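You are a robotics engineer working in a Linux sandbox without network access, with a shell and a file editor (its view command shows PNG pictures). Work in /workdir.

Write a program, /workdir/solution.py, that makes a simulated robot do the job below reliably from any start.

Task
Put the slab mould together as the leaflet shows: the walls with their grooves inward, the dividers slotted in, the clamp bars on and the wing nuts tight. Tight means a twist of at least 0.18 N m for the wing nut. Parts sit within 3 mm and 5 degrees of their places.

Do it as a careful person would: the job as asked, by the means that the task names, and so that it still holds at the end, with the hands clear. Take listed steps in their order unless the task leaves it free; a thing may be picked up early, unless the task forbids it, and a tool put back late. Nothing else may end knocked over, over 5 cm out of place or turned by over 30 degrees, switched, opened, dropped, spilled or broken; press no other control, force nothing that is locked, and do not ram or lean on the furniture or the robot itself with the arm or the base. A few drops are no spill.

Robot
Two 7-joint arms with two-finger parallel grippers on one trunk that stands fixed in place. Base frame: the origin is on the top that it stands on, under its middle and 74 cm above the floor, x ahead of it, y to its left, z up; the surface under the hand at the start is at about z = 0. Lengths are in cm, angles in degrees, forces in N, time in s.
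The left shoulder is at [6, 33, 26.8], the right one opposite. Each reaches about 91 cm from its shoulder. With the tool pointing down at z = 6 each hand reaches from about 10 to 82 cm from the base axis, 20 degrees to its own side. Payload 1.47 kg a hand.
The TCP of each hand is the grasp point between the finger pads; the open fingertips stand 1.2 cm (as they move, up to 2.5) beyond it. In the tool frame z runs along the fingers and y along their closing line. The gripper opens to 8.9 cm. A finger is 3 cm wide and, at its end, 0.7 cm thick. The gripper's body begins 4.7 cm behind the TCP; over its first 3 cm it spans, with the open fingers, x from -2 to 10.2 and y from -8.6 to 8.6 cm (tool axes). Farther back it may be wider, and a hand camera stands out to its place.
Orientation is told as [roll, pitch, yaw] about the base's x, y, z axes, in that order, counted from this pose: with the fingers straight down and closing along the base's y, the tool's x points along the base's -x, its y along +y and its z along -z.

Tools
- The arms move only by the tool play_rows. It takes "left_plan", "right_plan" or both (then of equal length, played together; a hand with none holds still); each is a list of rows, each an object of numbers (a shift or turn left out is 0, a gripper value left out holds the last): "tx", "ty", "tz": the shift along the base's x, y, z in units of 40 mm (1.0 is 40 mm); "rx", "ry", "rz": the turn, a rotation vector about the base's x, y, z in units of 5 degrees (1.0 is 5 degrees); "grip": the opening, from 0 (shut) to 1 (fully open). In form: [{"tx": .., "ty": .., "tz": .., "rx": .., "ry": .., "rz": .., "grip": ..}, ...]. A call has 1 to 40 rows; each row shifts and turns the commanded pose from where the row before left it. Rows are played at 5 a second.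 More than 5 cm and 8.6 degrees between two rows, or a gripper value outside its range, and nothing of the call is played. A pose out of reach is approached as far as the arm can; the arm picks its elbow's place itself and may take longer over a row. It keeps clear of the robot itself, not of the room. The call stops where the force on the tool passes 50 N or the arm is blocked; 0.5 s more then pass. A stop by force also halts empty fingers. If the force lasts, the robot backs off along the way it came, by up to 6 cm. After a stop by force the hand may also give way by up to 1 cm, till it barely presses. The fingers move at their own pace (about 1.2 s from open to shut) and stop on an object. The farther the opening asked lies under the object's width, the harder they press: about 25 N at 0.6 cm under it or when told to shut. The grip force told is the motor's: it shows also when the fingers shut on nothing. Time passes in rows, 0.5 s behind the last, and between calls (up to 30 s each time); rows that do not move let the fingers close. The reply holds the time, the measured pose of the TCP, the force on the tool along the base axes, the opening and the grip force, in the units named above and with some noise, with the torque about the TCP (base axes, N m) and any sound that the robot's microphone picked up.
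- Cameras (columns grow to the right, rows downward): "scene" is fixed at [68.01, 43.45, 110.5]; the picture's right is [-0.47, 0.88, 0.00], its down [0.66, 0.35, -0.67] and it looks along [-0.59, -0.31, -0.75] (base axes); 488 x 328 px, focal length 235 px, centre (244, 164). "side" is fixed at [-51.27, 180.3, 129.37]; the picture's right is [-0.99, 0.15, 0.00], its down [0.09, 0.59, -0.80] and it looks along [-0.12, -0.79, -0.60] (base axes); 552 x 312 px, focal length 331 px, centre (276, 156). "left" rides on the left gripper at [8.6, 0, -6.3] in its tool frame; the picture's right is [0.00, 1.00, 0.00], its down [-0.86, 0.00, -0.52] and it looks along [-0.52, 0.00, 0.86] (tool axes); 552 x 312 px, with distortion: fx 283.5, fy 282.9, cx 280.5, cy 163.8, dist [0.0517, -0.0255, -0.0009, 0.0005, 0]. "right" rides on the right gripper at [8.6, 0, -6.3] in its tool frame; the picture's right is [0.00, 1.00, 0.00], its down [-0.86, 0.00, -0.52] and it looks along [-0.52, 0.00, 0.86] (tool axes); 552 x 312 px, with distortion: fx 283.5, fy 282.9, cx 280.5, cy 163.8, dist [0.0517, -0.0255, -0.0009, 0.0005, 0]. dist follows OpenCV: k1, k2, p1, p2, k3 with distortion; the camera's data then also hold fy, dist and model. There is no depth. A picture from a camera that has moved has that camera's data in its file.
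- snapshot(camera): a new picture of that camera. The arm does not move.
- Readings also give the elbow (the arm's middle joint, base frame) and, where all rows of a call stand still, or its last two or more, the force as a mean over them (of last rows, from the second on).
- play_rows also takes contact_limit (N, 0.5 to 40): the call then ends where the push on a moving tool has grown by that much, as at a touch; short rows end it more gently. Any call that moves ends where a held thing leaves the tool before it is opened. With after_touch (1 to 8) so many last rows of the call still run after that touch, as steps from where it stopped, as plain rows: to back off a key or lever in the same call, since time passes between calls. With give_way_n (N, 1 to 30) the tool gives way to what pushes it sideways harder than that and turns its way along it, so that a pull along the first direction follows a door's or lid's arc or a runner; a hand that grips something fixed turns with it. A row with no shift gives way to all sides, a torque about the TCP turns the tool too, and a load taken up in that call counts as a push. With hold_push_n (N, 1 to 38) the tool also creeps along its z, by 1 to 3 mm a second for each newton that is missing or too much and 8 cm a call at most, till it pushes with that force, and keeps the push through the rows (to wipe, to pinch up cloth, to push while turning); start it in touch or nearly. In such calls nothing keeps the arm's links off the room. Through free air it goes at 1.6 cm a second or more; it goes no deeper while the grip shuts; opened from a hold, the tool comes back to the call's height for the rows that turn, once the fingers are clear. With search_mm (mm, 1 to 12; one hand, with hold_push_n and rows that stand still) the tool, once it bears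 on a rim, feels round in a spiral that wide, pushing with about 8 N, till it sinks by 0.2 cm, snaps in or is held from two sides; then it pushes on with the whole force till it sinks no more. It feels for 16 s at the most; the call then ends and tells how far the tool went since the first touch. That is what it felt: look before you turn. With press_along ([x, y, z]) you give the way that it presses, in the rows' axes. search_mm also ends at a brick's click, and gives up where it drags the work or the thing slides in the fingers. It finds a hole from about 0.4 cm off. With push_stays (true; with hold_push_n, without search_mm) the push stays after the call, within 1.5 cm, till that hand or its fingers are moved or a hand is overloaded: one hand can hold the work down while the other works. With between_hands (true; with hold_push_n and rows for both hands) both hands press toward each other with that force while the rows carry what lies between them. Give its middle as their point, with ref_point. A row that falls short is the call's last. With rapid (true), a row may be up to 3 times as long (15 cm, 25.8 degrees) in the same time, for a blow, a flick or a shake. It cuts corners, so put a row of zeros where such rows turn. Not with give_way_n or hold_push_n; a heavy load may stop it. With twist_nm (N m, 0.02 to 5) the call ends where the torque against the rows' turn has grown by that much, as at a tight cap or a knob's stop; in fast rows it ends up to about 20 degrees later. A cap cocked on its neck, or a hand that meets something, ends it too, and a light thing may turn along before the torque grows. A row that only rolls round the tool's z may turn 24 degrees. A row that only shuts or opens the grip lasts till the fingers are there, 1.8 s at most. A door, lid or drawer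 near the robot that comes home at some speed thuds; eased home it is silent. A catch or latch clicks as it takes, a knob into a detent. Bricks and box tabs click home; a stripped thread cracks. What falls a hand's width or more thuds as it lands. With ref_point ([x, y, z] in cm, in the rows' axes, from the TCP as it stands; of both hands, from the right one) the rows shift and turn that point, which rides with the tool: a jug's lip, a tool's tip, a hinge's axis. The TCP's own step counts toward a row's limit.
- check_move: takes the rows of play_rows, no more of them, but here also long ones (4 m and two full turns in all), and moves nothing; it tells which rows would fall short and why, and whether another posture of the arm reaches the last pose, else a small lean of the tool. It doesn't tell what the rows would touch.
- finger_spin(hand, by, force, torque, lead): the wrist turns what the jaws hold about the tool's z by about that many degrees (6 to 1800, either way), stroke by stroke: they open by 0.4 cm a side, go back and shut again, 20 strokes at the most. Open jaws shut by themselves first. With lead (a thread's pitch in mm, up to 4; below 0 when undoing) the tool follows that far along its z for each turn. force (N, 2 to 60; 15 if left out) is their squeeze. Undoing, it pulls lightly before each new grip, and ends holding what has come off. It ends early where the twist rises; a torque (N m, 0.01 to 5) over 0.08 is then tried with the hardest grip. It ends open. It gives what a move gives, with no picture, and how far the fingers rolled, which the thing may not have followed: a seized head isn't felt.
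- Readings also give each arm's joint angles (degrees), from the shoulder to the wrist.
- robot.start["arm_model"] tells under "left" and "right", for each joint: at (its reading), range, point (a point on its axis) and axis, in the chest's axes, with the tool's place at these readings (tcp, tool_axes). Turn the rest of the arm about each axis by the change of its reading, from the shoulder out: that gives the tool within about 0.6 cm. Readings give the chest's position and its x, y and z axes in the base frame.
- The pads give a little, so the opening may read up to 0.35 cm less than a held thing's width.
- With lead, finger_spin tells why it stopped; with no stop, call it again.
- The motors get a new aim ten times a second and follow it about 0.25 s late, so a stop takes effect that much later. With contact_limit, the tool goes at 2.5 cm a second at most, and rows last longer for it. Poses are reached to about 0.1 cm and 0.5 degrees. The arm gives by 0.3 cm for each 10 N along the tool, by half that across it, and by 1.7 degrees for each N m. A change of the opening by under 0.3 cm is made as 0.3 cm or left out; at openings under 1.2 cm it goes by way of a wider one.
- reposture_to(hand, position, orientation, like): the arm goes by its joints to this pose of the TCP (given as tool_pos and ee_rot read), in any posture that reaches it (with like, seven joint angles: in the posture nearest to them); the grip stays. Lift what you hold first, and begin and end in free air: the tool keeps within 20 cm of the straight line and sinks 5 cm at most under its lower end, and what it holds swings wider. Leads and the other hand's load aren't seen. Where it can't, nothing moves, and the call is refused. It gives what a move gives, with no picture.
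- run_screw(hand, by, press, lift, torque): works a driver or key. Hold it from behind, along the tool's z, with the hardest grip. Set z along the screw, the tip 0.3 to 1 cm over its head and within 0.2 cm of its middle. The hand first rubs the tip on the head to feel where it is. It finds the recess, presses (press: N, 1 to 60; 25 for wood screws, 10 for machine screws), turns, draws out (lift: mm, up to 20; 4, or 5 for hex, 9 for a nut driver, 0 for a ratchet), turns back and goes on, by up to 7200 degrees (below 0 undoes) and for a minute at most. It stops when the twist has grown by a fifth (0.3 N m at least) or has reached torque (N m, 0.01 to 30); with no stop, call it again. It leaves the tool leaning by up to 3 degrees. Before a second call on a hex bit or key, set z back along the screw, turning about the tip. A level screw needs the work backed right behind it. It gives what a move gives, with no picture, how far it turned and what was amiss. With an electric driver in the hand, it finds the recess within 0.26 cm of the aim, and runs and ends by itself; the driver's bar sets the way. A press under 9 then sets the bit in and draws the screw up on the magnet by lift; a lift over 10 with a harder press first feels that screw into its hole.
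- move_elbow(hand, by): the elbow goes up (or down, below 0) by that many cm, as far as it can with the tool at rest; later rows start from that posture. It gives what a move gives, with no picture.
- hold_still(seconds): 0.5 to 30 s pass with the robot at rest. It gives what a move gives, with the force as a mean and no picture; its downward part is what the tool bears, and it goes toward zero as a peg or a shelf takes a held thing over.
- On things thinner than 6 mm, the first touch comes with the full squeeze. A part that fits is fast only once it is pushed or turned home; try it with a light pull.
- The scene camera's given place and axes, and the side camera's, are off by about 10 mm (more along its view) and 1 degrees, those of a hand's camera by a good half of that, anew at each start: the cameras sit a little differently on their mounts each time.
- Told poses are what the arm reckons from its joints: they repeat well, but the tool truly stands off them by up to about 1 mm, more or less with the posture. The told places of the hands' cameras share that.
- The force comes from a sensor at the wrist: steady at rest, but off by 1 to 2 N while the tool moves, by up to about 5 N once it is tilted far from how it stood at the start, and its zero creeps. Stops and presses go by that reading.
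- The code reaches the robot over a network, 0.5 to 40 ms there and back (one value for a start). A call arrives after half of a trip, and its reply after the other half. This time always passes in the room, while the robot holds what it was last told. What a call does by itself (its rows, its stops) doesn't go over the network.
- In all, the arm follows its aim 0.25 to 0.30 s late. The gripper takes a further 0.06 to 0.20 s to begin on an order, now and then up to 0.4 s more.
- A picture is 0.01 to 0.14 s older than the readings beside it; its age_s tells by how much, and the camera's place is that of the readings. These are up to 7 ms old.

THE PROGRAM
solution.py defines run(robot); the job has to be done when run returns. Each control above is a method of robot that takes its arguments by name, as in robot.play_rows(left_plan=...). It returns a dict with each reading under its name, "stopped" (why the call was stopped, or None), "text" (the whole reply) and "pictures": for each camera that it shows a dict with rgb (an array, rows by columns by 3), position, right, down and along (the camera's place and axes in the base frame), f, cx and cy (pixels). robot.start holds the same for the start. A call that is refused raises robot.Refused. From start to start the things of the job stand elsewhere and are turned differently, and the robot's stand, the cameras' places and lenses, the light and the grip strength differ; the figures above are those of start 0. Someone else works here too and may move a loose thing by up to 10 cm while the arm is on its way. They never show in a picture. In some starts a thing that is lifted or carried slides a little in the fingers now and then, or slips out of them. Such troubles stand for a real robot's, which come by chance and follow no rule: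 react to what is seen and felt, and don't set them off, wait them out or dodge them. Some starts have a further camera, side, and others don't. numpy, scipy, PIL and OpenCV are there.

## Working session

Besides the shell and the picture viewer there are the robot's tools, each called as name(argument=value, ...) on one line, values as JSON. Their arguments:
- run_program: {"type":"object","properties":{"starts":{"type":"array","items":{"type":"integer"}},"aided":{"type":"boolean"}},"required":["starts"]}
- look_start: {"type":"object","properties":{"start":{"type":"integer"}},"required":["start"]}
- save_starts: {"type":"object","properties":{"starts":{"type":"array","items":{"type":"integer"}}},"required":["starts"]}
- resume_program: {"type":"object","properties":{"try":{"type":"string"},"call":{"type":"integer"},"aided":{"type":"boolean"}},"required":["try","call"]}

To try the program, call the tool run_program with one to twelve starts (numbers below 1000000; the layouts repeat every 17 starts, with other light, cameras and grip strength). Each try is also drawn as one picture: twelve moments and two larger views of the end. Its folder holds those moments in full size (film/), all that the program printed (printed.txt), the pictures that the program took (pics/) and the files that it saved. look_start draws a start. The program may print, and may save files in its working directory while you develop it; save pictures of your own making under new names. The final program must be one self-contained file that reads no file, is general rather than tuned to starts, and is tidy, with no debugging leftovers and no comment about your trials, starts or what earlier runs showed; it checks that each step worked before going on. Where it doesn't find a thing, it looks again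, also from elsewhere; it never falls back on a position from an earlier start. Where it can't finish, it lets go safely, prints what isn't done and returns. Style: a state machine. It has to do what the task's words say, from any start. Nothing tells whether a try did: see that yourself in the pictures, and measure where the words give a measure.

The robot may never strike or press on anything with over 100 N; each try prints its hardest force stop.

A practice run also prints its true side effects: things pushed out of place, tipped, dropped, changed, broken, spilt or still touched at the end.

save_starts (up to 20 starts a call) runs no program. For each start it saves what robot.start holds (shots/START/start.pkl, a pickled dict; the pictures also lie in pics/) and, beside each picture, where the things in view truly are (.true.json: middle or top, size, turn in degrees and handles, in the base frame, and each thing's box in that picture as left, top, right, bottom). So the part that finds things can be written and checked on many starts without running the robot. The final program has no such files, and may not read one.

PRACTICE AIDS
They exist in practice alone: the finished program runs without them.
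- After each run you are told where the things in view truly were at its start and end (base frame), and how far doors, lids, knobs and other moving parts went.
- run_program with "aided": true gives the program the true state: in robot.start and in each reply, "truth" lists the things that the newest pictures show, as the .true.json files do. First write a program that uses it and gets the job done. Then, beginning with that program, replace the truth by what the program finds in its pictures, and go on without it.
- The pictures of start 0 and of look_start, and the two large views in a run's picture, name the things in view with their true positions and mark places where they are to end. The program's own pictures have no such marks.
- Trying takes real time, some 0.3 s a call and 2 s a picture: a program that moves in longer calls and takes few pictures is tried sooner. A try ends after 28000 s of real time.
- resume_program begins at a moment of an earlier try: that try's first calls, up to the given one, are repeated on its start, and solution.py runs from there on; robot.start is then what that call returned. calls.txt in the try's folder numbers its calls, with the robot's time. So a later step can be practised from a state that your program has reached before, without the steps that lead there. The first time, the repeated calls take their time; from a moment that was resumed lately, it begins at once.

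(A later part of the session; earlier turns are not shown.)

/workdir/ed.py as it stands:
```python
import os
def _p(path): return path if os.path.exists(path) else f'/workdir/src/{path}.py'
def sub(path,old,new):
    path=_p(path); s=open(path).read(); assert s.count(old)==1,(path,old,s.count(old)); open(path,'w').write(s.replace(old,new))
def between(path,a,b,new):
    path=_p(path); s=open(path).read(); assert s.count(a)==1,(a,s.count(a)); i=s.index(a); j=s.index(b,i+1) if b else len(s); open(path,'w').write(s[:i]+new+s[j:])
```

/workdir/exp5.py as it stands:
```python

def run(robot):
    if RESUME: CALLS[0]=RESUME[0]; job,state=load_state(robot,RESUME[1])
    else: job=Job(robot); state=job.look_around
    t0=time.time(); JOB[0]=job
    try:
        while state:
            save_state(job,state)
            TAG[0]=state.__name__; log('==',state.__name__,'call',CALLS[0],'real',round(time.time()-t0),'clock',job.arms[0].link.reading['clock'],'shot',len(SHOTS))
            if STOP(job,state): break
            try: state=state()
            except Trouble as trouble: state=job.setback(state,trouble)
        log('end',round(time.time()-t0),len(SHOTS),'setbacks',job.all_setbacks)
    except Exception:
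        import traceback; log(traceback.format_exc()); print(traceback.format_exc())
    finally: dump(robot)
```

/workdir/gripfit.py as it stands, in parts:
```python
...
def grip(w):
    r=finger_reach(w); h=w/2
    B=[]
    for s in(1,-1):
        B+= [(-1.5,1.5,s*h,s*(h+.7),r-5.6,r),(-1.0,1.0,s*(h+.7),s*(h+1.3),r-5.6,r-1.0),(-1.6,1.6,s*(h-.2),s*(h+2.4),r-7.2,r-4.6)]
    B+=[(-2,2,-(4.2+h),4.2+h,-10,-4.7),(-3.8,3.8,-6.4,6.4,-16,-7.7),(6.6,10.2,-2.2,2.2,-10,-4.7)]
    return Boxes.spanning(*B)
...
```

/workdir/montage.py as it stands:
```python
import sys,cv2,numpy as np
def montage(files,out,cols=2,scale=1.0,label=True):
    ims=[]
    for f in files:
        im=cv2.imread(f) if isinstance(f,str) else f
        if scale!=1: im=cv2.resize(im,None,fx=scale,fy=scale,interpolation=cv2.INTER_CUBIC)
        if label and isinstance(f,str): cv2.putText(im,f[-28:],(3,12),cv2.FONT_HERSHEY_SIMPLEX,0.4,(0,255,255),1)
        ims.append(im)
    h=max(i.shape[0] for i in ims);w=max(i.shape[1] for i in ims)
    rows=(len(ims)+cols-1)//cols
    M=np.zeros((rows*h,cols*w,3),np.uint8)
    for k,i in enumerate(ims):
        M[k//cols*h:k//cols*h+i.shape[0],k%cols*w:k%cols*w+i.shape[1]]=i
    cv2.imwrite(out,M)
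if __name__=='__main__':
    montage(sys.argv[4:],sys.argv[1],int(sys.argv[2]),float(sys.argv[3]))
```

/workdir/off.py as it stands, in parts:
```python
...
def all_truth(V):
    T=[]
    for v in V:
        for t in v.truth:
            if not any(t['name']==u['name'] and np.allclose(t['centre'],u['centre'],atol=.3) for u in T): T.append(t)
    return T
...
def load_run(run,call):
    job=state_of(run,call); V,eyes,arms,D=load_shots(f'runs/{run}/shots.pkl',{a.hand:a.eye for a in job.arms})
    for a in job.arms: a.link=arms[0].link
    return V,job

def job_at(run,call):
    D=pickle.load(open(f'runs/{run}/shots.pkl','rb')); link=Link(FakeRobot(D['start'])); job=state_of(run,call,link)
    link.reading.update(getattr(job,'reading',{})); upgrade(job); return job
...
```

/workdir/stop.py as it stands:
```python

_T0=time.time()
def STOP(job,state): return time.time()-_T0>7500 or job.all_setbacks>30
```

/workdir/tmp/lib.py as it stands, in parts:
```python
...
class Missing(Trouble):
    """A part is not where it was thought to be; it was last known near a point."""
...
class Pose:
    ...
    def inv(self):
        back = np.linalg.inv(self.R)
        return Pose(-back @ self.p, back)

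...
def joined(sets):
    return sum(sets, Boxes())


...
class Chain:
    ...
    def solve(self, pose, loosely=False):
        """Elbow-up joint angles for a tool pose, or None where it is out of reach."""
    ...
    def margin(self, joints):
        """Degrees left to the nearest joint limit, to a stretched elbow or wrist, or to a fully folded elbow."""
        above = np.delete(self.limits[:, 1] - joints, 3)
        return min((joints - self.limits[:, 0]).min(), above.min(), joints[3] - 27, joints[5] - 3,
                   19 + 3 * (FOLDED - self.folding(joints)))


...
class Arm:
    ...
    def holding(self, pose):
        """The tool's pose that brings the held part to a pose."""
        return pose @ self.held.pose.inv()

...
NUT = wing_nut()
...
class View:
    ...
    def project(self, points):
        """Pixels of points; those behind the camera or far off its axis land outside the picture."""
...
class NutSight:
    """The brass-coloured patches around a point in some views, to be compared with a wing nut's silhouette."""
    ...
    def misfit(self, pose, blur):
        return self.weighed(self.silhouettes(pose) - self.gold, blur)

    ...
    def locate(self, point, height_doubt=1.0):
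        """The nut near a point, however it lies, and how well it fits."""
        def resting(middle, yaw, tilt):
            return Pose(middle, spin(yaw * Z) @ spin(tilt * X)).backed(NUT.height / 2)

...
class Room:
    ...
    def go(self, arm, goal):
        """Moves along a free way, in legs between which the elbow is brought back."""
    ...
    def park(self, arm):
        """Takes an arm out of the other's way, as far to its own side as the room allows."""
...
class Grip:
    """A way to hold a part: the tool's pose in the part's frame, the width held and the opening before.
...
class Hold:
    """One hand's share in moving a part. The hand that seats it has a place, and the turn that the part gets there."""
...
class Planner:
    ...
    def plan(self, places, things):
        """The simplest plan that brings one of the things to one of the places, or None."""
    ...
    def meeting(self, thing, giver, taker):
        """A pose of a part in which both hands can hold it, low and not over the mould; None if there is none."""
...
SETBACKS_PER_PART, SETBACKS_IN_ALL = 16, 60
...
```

```bash
cd /workdir; ls *.py | tr '\n' ' '; cat res.sh; sed -n 1,34p src/ga_grips.py; grep -ln "shots.pkl" t*.py | tail -3; sed -n 1,45p src/h_job.py
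```

```text
an1.py ba.py base_lib.py cal1.py chk.py devlog.py drop.py dry.py dry_old.py e1.py e2.py ed.py endpics.py exp1.py exp10.py exp11.py exp12.py exp13.py exp14.py exp2.py exp3.py exp4.py exp5.py exp6.py exp7.py exp8.py exp9.py fit_base.py fit_div.py fit_walls.py fitgeo.py gripfit.py layouts.py montage.py o1.py o2.py off.py show.py show_truth.py solution.py stop.py stop2.py stop3.py t1.py t10.py t11.py t12.py t13.py t14.py t15.py t16.py t17.py t2.py t20.py t21.py t22.py t23.py t24.py t25.py t26.py t27.py t28.py t29.py t3.py t30.py t31.py t32.py t33.py t34.py t35.py t4.py t40.py t41.py t42.py t43.py t44.py t45.py t5.py t50.py t51.py t52.py t53.py t54.py t55.py t56.py t57.py t58.py t59.py t6.py t60.py t61.py t62.py t63.py t64.py t65.py t66.py t67.py t7.py t8.py t9.py unused.py vlib.py #!/bin/bash
# usage: res.sh RUN CALL [exp]  -> solution.py that resumes there
cd /workdir; python - "$1" "$2" <<'P'
import pickle,sys
S=pickle.load(open(f'runs/{sys.argv[1]}/states.pkl','rb')); c=int(sys.argv[2])
open('tmp/resume.py','w').write(f'\nRESUME=({c},{S[c]!r})\n')
P
./build.sh devlog.py tmp/resume.py ${3:-exp5.py}


# ---------------------------------------------------------------- grips

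class Grip:
    """A way to hold a part: the tool's pose in the part's frame, the width held and the opening before.

    A low grip needs the fingertips just above what the part lies on.
    """

    def __init__(self, pose, width, opening, cost, low=False, symmetry=Pose()):
        self.pose, self.width, self.opening, self.cost, self.low = pose, width, opening, cost, low
        self.symmetry = symmetry

    def mirrored(self, symmetry):
        return Grip(symmetry @ self.pose, self.width, self.opening, self.cost, self.low, symmetry)

    @property
    def askew(self):
        """Whether the pads meet the part at a slant."""
        return np.abs(self.pose.R[:, 1]).max() < 0.99

    def fits(self, width):
        return max(self.width - 0.4, 0.15) < width < self.width + 0.35

    def leaves_room_for(self, other):
        """Whether a second hand can hold the part at the same time, and come and go."""
        if self.pose.R[:, 2] @ other.pose.R[:, 2] < -0.75:
            return False
        ours, theirs = (joined(gripper_boxes(grip.opening).placed(grip.pose.backed(back)) for back in (0, 4))
                        for grip in (self, other))
        return ours.distance(theirs) > 0.45


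t65.py
t66.py
t8.py


# ---------------------------------------------------------------- the job

OUTLOOKS = ((28, 20, 42), (44, 14, 42), (14, 52, 42))
PECKS = [(0, 0, 0), (0, 0.06, 0), (0, -0.06, 0), (0.07, 0, 0), (-0.07, 0, 0), (0, 0, 0.4), (0, 0, -0.4),
         (0.06, 0.1, 0), (-0.06, -0.1, 0), (-0.12, 0.05, 0), (0.12, -0.05, 0)]
NUT_PECKS = [np.zeros(3)] + [radius * direction(angle) for radius, step in ((0.13, 60), (0.26, 30))
                             for angle in range(90, 450, step)]
NUDGES = [(0, 0), (0.09, 0), (-0.09, 0), (0.17, 0), (-0.17, 0), (0, 0.09), (0, -0.09)]
REACHES = [(0, 0), (0, 0.2), (0, -0.2), (0, 0.4), (0, -0.4), (0.4, 0), (-0.4, 0)]
IN_HAND = (0.3, 0.15, 0.3, 3, 5, 2)
OVER_STUDS = STUD_TOP + 2.5
LOOSENED = 0.9
TIGHT = 0.36  # N m, with a margin for the noise of the reading and for settling
STROKE_END = 195
SLACK = 90  # degrees by which a wing nut first stays short of the bar
AWKWARD = 7  # the cost of a pick that is not tried at once
SETBACKS_PER_PART, SETBACKS_IN_ALL = 16, 60


class Job:
    """The state machine. Each state is a method that returns the next state, or None at the end."""

    def __init__(self, robot):
        link = Link(robot)
        self.arms = [Arm(link, hand) for hand in HANDS]
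        self.room = Room(self.arms)
        self.planner = Planner(self.room)
        self.views, self.bench, self.berth = [], None, None
        self.plan = self.goal = self.sought = self.stray = self.leaning = None
        self.resume_at = self.survey
        self.setbacks = self.all_setbacks = self.pushes = 0

    @property
    def mould(self):
        return self.room.mould

    @property
    def hold(self):
        return self.plan.holds[0]

    def nearest_first(self, point):
        return sorted(self.arms, key=lambda arm: np.linalg.norm((point - arm.chain.shoulder)[:2]))
```

```bash
cd /workdir; cat off.py; cat t66.py | head -30
```

```text
import sys,json,glob,os,pickle,time
exec(open('/workdir/tmp/lib.py').read())
log=print
from montage import montage
np.set_printoptions(precision=3,suppress=True,linewidth=200)
CAM=Pose([8.64,0,-6.24],np.c_[[0,1,0],[-.8552,0,-.5182],[-.5182,0,.8552]])
def load_view(png,eye,opening=8.87):
    j=json.load(open(png[:-4]+'.json')); j['rgb']=cv2.imread(png)[...,::-1].copy()
    v=View(j,eye,Boxes()); v.robot_boxes=gripper_boxes(opening).placed(v.told@CAM.inv()).grown(.2); v.name=os.path.basename(png); return v
def draw(v,things,k=2,reach=1.5,gamma=.8,others=()):
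    im=cv2.resize(((v.rgb[...,::-1]/255.)**gamma*255).astype(np.uint8),None,fx=k,fy=k,interpolation=cv2.INTER_CUBIC)
    c=v.colours()
    for t in things:
        m=Match(v,c,t,joined(o.boxes for o in list(things)+list(others) if o is not t).grown(.15),reach)
        for p,h in zip(v.project(m.points),m.hits):
            cv2.circle(im,tuple(((p+.5)*k-.5).round().astype(int)),1 if k>2 else 0,(0,255,0) if h else (0,0,255),-1)
    return im
def edge_report(views,thing,others=()):
    """mean outward offset in cm for every straight edge"""
    o=thing.outline(); key=np.round(np.c_[o.outward,(o.points*o.outward).sum(1),o.points[:,2]],2); acc={}
    for v in views:
        m=Match(v,v.colours(),thing,joined(x.boxes for x in others if x is not thing).grown(.15),2)
        rate=(m.pull*(o.outward[m.index]@thing.pose.R.T)).sum(1)
        for i,d,r,s in zip(m.index,m.offset,rate,m.strength):
            if s>3: acc.setdefault(tuple(key[i]),[]).append((d/r,d))
    for k,a in sorted(acc.items()):
        a=np.array(a)
        if len(a)>8: print('  n',np.array(k[:2]),'at',k[3],'z',k[4],'N',len(a),'cm %.3f px %.2f mad %.2f'%(np.median(a[:,0]),np.median(a[:,1]),np.median(abs(a[:,1]-np.median(a[:,1])))))
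class FakeRobot:
    def __init__(s,start): s.start=start
def load_shots(path,eyes=None):
    D=pickle.load(open(path,'rb')); link=Link(FakeRobot(D['start'])); arms=[Arm(link,h) for h in HANDS]
    eyes=eyes or {h:Eye() for h in HANDS}; V=[]
    for s in D['shots']:
        link.reading.update(s['reading']); a=arms[HANDS.index(s['hand'])]; o=arms[1-HANDS.index(s['hand'])]
        fingers=finger_boxes(a.opening)
        v=View(s['picture'],eyes[s['hand']],TRUNK+o.boxes()+a.pedestal+fingers.placed(a.pose).grown(.15)); v.hand=s['hand']; v.truth=s['reading'].get('truth',[]); v.tag=s.get('tag'); v.tool=a.pose; V.append(v)
    return V,eyes,arms,D
def gray(a,k=1):
    lo,hi=np.percentile(a,[.2,99.9]); im=np.clip((a-lo)/(hi-lo),0,1)*255
    return cv2.resize(cv2.cvtColor(im.astype(np.uint8),cv2.COLOR_GRAY2BGR),None,fx=k,fy=k)
def all_truth(V):
    T=[]
    for v in V:
        for t in v.truth:
            if not any(t['name']==u['name'] and np.allclose(t['centre'],u['centre'],atol=.3) for u in T): T.append(t)
    return T
import base64,zlib,io
def state_of(run,call,link=None):
    S=pickle.load(open(f'runs/{run}/states.pkl','rb'))
    class U(pickle.Unpickler):
        def persistent_load(s,k): return link if k=='link' else None if k=='view' else globals()[k]
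    return U(io.BytesIO(zlib.decompress(base64.b64decode(S[call])))).load()[0]
def load_run(run,call):
    job=state_of(run,call); V,eyes,arms,D=load_shots(f'runs/{run}/shots.pkl',{a.hand:a.eye for a in job.arms})
    for a in job.arms: a.link=arms[0].link
    return V,job

def job_at(run,call):
    D=pickle.load(open(f'runs/{run}/shots.pkl','rb')); link=Link(FakeRobot(D['start'])); job=state_of(run,call,link)
    link.reading.update(getattr(job,'reading',{})); upgrade(job); return job
def put(arm,pose,opening=None):
    r=arm.link.reading; r[arm.hand+'_tool_pos']=pose.p; r[arm.hand+'_ee_rot']=Rotation.from_matrix(pose.R@TOOL_DOWN).as_euler('xyz',degrees=True); r[arm.hand+'_joint angles']=arm.chain.solve(pose,True)
    if opening is not None: r[arm.hand+'_gripper_width']=opening

def upgrade(job):
    room=job.room
    room.__dict__.setdefault('chance',np.random.default_rng(0)); room.__dict__.setdefault('cautious',True)
    for a in job.arms: a.__dict__.setdefault('balked',False); a.__dict__.setdefault('wary',False); c=functools.partial(Boxes.column,*a.chain.shoulder[:2]); a.stem=c(6.4,0,1.5)+c(5,0,33)
    m=room.mould
    if m:
        m.__dict__.setdefault('untried',[m.steps[-1][c] for c in (0,3,1,2)]*2)
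        for p in m.places: p.home=THREAD_TOP if p.kind is NUT else p.pose.p[2]
    job.__dict__.setdefault('resume_at',job.choose); job.__dict__.setdefault('pushes',0)
    if job.plan: job.plan.__dict__.setdefault('troubles',0)
    if m:
        m.__dict__.setdefault('in_doubt',False)
        for p in m.places: p.__dict__.setdefault('rightings',0); p.__dict__.setdefault('spoilt',False)
    if job.plan: job.plan.__dict__.setdefault('misses',0); job.plan.__dict__.setdefault('push',None)
    if m:
        for p,q in zip(m.places,[q for s in leaflet_steps() for q in s]): p.rests=q.rests
    if 'other_work' not in room.__dict__:
        f=room.fixtures; foot=Pose(f.centres[2],f.axes[2])@Pose((0,-29.75,-75))
        room.fixtures=leaflet_boxes(foot)+wall_boxes(foot)+Boxes(f.centres[3:],f.axes[3:],f.halves[3:]); room.other_work=leaflet_boxes(foot,36,120)
        parts=[t for t in room.loose if t.kind in (ONE_SLOT,TWO_SLOT)]
        if parts: room.other_work+=Holder(parts,job.bench,21.5,1.75).beyond
from off import *
V,eyes,arms,D=load_shots(f'runs/{sys.argv[1]}/shots.pkl')
for i in map(int,sys.argv[3:]):
    v=V[i]; print(i,v.tag,v.tool.p,[(t['centre'],v.tool.local(t['centre']).round(2).tolist(),t['yaw'],t['tilt']) for t in v.truth if t['name']==sys.argv[2]])
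```

```bash
cd /workdir; cat > t68.py <<'EOF'
from off import *
V,job=load_run('048_start237',1234)
nut=job.plan.thing
print([(t['centre'],t['yaw'],t.get('tilt')) for v in V[120:129] for t in v.truth if t['name']=='wing nut' and abs(t['centre'][0]-3.7)<2][:2])
scenery=job.room.things; blockers=joined(o.boxes for o in scenery if o is not nut)
base=V[120:124]
for keep in (False,True):
    views=list(base); mid=nut.middle
    for i in range(124,129):
        sight=NutSight([V[i]]+views,mid,blockers); q,t=sight.locate(mid,0.3); mid=t.middle
        print(keep,i,len(sight.views),round(q,2),t.middle,t.pose.R[:,2],[round(float(np.linalg.norm(v.pose.p-mid)),1) for v in sight.views])
        if keep: views=sight.views
tiles=[]
for i in range(120,129):
    v=V[i]; c=v.project(nut.middle).astype(int); im=cv2.copyMakeBorder(v.rgb[...,::-1].copy(),60,60,60,60,0); tiles.append(cv2.resize(im[c[1]:c[1]+120,c[0]:c[0]+120],(240,240),interpolation=cv2.INTER_CUBIC))
tiles.append(tiles[0]*0)
cv2.imwrite('tmp/m1.png',np.vstack([np.hstack(tiles[:5]),np.hstack(tiles[5:])]))
job=job_at('048_start226',840); g,t=job.plan.holds[:2]; arm=g.arm
for name,pose in (('planned',job.plan.meetings[0]@g.grip.pose),('held',arm.holding(job.plan.meetings[0]))):
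    j=arm.chain.solve(pose,True); print(name,pose.p,pose.R[:,2],j,None if j is None else arm.chain.margin(j))
EOF
python t68.py
```

```text
[([3.8, -17.7, 0.6], -129.0, 102), ([3.8, -17.7, 0.6], -129.0, 102)]
False 124 5 0.73 [  3.777 -17.8     0.562] [-0.688  0.631 -0.36 ] [18.8, 29.9, 30.0, 30.1, 30.1]
False 125 5 0.62 [  3.783 -17.811   0.692] [-0.426  0.344  0.837] [18.8, 29.8, 29.9, 30.0, 30.0]
False 126 5 0.69 [  3.802 -17.764   0.525] [-0.386  0.356  0.851] [18.5, 29.9, 30.0, 30.1, 30.2]
False 127 5 0.62 [  3.801 -17.83    0.818] [-0.343  0.29   0.894] [18.6, 29.7, 29.7, 29.9, 29.9]
False 128 5 0.72 [  3.769 -17.787   0.557] [-0.694  0.621 -0.363] [18.8, 29.9, 30.0, 30.1, 30.1]
True 124 5 0.73 [  3.777 -17.8     0.562] [-0.688  0.631 -0.36 ] [18.8, 29.9, 30.0, 30.1, 30.1]
True 125 6 0.74 [  3.789 -17.796   0.579] [-0.711  0.62  -0.333] [18.7, 18.9, 29.9, 29.9, 30.1, 30.1]
True 126 6 0.75 [  3.788 -17.797   0.595] [-0.692  0.622 -0.367] [18.4, 18.7, 18.9, 29.9, 29.9, 30.1]
True 127 6 0.77 [  3.793 -17.791   0.584] [-0.707  0.624 -0.333] [18.5, 18.7, 18.7, 18.9, 29.9, 29.9]
True 128 6 0.79 [  3.784 -17.802   0.555] [-0.727  0.628 -0.277] [18.5, 18.7, 18.8, 18.8, 18.9, 29.9]
planned [24.039 25.834 10.551] [ 0.002  0.819 -0.574] [  71.96    24.023    0.     116.65   133.519   20.304 -150.524] 17.30372334514412
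held [23.677 25.873 10.688] [ 0.145  0.76  -0.634] [ 68.038  28.994   0.    130.592 -17.004 -30.811  -1.457] -33.810624582912574
```

View /workdir/tmp/m1.png

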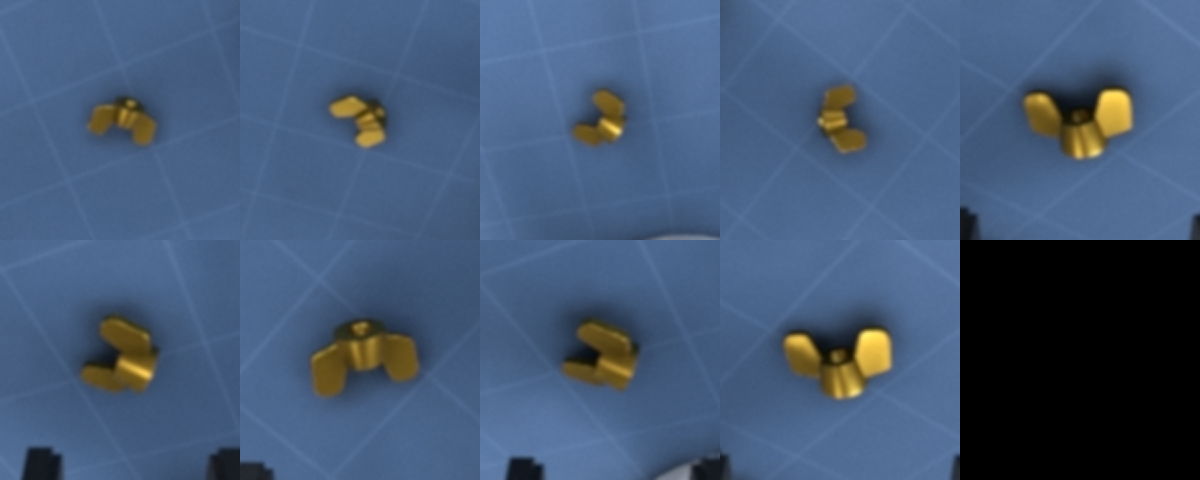

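```bash
cd /workdir; cat > e2.py <<'EOF'
from ed import sub
sub('f_strays','''            before, thing.pose = thing.pose, sight.locate(thing.middle, 0.3)[1].pose
''','''            before, thing.pose, thing.views = thing.pose, sight.locate(thing.middle, 0.3)[1].pose, sight.views
''')
sub('f_nuts','''        starts = [resting(point, yaw, tilt) for tilt in (115, 0) for yaw in range(0, 360, 20)]
        starts = sorted(starts, key=lambda pose: np.linalg.norm(self.misfit(pose, 1.5)))[:5]
        pose = max(''','''        starts = []
        for tilt, count in (115, 4), (0, 3):
            poses = [resting(point, yaw, tilt) for yaw in range(0, 360, 20)]
            starts += sorted(poses, key=lambda pose: np.linalg.norm(self.misfit(pose, 1.5)))[:count]
        pose = max(''')
sub('h_job','SETBACKS_PER_PART, SETBACKS_IN_ALL = 16, 60','SETBACKS_PER_PART, SETBACKS_IN_ALL = 28, 90')
sub('h_job','self.setbacks = self.all_setbacks = self.pushes = 0','self.setbacks = self.all_setbacks = self.pushes = self.new_plans = 0')
sub('h_job','''        return self.choose if np.linalg.norm(shift) > 1 or np.linalg.norm(turn) > 15 else self.reach_down
''','''        self.new_plans = self.new_plans + 1 if np.linalg.norm(shift) > 1 or np.linalg.norm(turn) > 15 else 0
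        if self.new_plans > 3:
            self.new_plans = 0
            self.room.loose.remove(thing)
            raise Missing(f"the {thing.kind.name} looks different each time", thing.kind, thing.middle)
        return self.choose if self.new_plans else self.reach_down
''')
sub('h_job','''        self.room.park(taker)
        self.room.go(giver, giver.holding(self.plan.meetings[0]))
''','''        if giver.chain.solve(giver.holding(self.plan.meetings[0])) is None:
            as_held = Hold(giver, Grip(giver.held.pose.inv(), giving.grip.width, giving.grip.opening, 0), 0)
            self.plan.meetings[0] = self.planner.meeting(self.plan.thing, as_held, taking) or self.plan.meetings[0]
        self.room.park(taker)
        self.room.go(giver, giver.holding(self.plan.meetings[0]))
''')
sub('h_job','''        """The other hand takes the part in free air."""''','''        """The other hand takes the part in free air; a part that has turned in the grip may need a new meeting."""''')
EOF
PYTHONPATH=. python e2.py; cat build.sh; sed -i "s/job.__dict__.setdefault('pushes',0)/job.__dict__.setdefault('pushes',0); job.__dict__.setdefault('new_plans',0)/" devlog.py off.py; sed -i 's/all_setbacks>30/all_setbacks>45/; s/>7500/>9000/' stop.py; ./build.sh devlog.py stop.py exp5.py; cat >> t68.py <<'EOF'
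as_held=Hold(arm,Grip(arm.held.pose.inv(),g.grip.width,g.grip.opening,0),0); t0=time.time(); m=job.planner.meeting(job.plan.thing,as_held,t); print(m and m.p,time.time()-t0, arm.chain.solve(arm.holding(m)))
EOF
python t68.py
```

```text
#!/bin/bash
# usage: build.sh [extra dev files]; without extras: the final program (log lines stripped)
cd /workdir
if [ $# -eq 0 ]; then cat src/*.py | grep -v '^\s*log(' > solution.py; else cat src/*.py "$@" > solution.py; fi
cat src/*.py > tmp/lib.py
[([3.8, -17.7, 0.6], -129.0, 102), ([3.8, -17.7, 0.6], -129.0, 102)]
False 124 5 0.73 [  3.777 -17.8     0.562] [-0.688  0.631 -0.36 ] [18.8, 29.9, 30.0, 30.1, 30.1]
False 125 5 0.72 [  3.777 -17.802   0.585] [-0.666  0.607 -0.433] [18.9, 29.9, 29.9, 30.1, 30.1]
False 126 5 0.72 [  3.764 -17.778   0.54 ] [-0.664  0.61  -0.433] [18.5, 29.9, 30.0, 30.1, 30.1]
False 127 5 0.72 [  3.792 -17.805   0.587] [-0.669  0.635 -0.386] [18.7, 29.9, 29.9, 30.1, 30.1]
False 128 5 0.73 [  3.774 -17.794   0.549] [-0.693  0.625 -0.36 ] [18.8, 29.9, 30.0, 30.1, 30.1]
True 124 5 0.73 [  3.777 -17.8     0.562] [-0.688  0.631 -0.36 ] [18.8, 29.9, 30.0, 30.1, 30.1]
True 125 6 0.74 [  3.789 -17.796   0.579] [-0.711  0.62  -0.333] [18.7, 18.9, 29.9, 29.9, 30.1, 30.1]
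True 126 6 0.75 [  3.788 -17.797   0.596] [-0.695  0.622 -0.361] [18.4, 18.7, 18.9, 29.9, 29.9, 30.1]
True 127 6 0.77 [  3.796 -17.802   0.59 ] [-0.703  0.615 -0.356] [18.4, 18.7, 18.7, 18.9, 29.9, 29.9]
True 128 6 0.79 [  3.787 -17.789   0.571] [-0.719  0.617 -0.32 ] [18.5, 18.7, 18.7, 18.8, 18.9, 29.9]
planned [24.039 25.834 10.551] [ 0.002  0.819 -0.574] [  71.96    24.023    0.     116.65   133.519   20.304 -150.524] 17.30372334514412
held [23.677 25.873 10.688] [ 0.145  0.76  -0.634] [ 68.038  28.994   0.    130.592 -17.004 -30.811  -1.457] -33.810624582912574
[32.    11.13   9.159] 0.03847002983093262 [  51.665    8.298    0.     139.363  112.115   32.07  -141.354]
```

```bash
cd /workdir; cat > t69.py <<'EOF'
from off import *
for d in sorted(glob.glob('runs/048_start*')):
    run=os.path.basename(d); call=int([l for l in open(d+'/out.txt') if l.startswith('== make_room')][0].split()[3]); shot=int([l for l in open(d+'/out.txt') if l.startswith('== make_room')][0].split()[-1])
    V,job=load_run(run,call); views=V[:shot]; T=[t for t in all_truth(views) if t['name']=='wing nut']; out=[]
    for nut in [t for t in job.room.loose if t.kind is NUT]:
        blockers=joined(o.boxes for o in job.room.things if o.kind is not NUT)
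        q,t=NutSight(views,nut.middle,blockers).locate(nut.middle+[.3,-.2,.3])
        tr=min(T,key=lambda u:np.linalg.norm(np.array(u['centre'])-t.middle))
        out.append('q%.2f d%.2f a%.0f tilt %.0f/%.0f/%s'%(q,np.linalg.norm(t.middle-nut.middle),np.degrees(np.arccos(min(1,t.pose.R[:,2]@nut.pose.R[:,2]))),np.degrees(np.arccos(t.pose.R[2,2])),np.degrees(np.arccos(nut.pose.R[2,2])),tr.get('tilt')))
    print(run,' | '.join(out))
EOF
python t69.py
```

```text
048_start216 q0.81 d0.02 a0 tilt 115/115/115 | q0.72 d0.01 a1 tilt 120/119/115 | q0.55 d0.04 a6 tilt 111/112/102 | q0.67 d0.02 a2 tilt 119/119/115
048_start222 q0.81 d0.03 a0 tilt 116/116/115 | q0.76 d0.00 a1 tilt 119/119/115 | q0.78 d0.01 a3 tilt 107/104/102 | q0.67 d0.04 a1 tilt 122/120/115
048_start223 q0.57 d0.05 a2 tilt 117/116/115 | q0.75 d0.03 a0 tilt 107/108/102 | q0.74 d0.01 a0 tilt 119/119/115 | q0.70 d0.24 a1 tilt 119/120/115
048_start224 q0.74 d0.01 a2 tilt 102/104/102 | q0.76 d0.02 a1 tilt 119/118/115 | q0.78 d0.01 a1 tilt 117/116/115 | q0.64 d0.01 a0 tilt 122/122/115
048_start225 q0.83 d0.00 a1 tilt 108/108/103 | q0.81 d0.01 a0 tilt 116/116/115 | q0.69 d0.01 a0 tilt 115/116/115 | q0.69 d0.99 a14 tilt 118/118/102
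048_start226 q0.79 d0.02 a3 tilt 119/122/115 | q0.76 d0.03 a7 tilt 104/111/102 | q0.73 d0.04 a3 tilt 121/119/115
048_start227 q0.74 d0.00 a1 tilt 105/106/102 | q0.81 d0.03 a7 tilt 121/114/115 | q0.79 d0.04 a5 tilt 116/121/115 | q0.78 d0.01 a0 tilt 118/118/115
048_start228 q0.78 d0.45 a108 tilt 135/28/133 | q0.76 d0.02 a1 tilt 119/120/115 | q0.62 d0.06 a3 tilt 112/110/102
048_start233 q0.84 d0.01 a0 tilt 116/116/115 | q0.80 d0.03 a0 tilt 118/119/115 | q0.68 d0.02 a1 tilt 111/111/102 | q0.73 d0.01 a1 tilt 117/118/115
048_start234 q0.79 d0.01 a1 tilt 109/108/102 | q0.83 d0.01 a0 tilt 105/105/103 | q0.77 d0.00 a1 tilt 109/108/103 | q0.67 d0.06 a4 tilt 116/118/115
048_start235 q0.83 d0.04 a2 tilt 121/119/115 | q0.84 d0.01 a1 tilt 119/120/115 | q0.71 d0.04 a1 tilt 136/136/139 | q0.73 d0.04 a1 tilt 117/117/115
048_start237 q0.80 d0.01 a2 tilt 115/117/115 | q0.72 d0.02 a1 tilt 104/105/102 | q0.57 d0.06 a2 tilt 122/121/115 | q0.57 d0.10 a10 tilt 120/123/115
```

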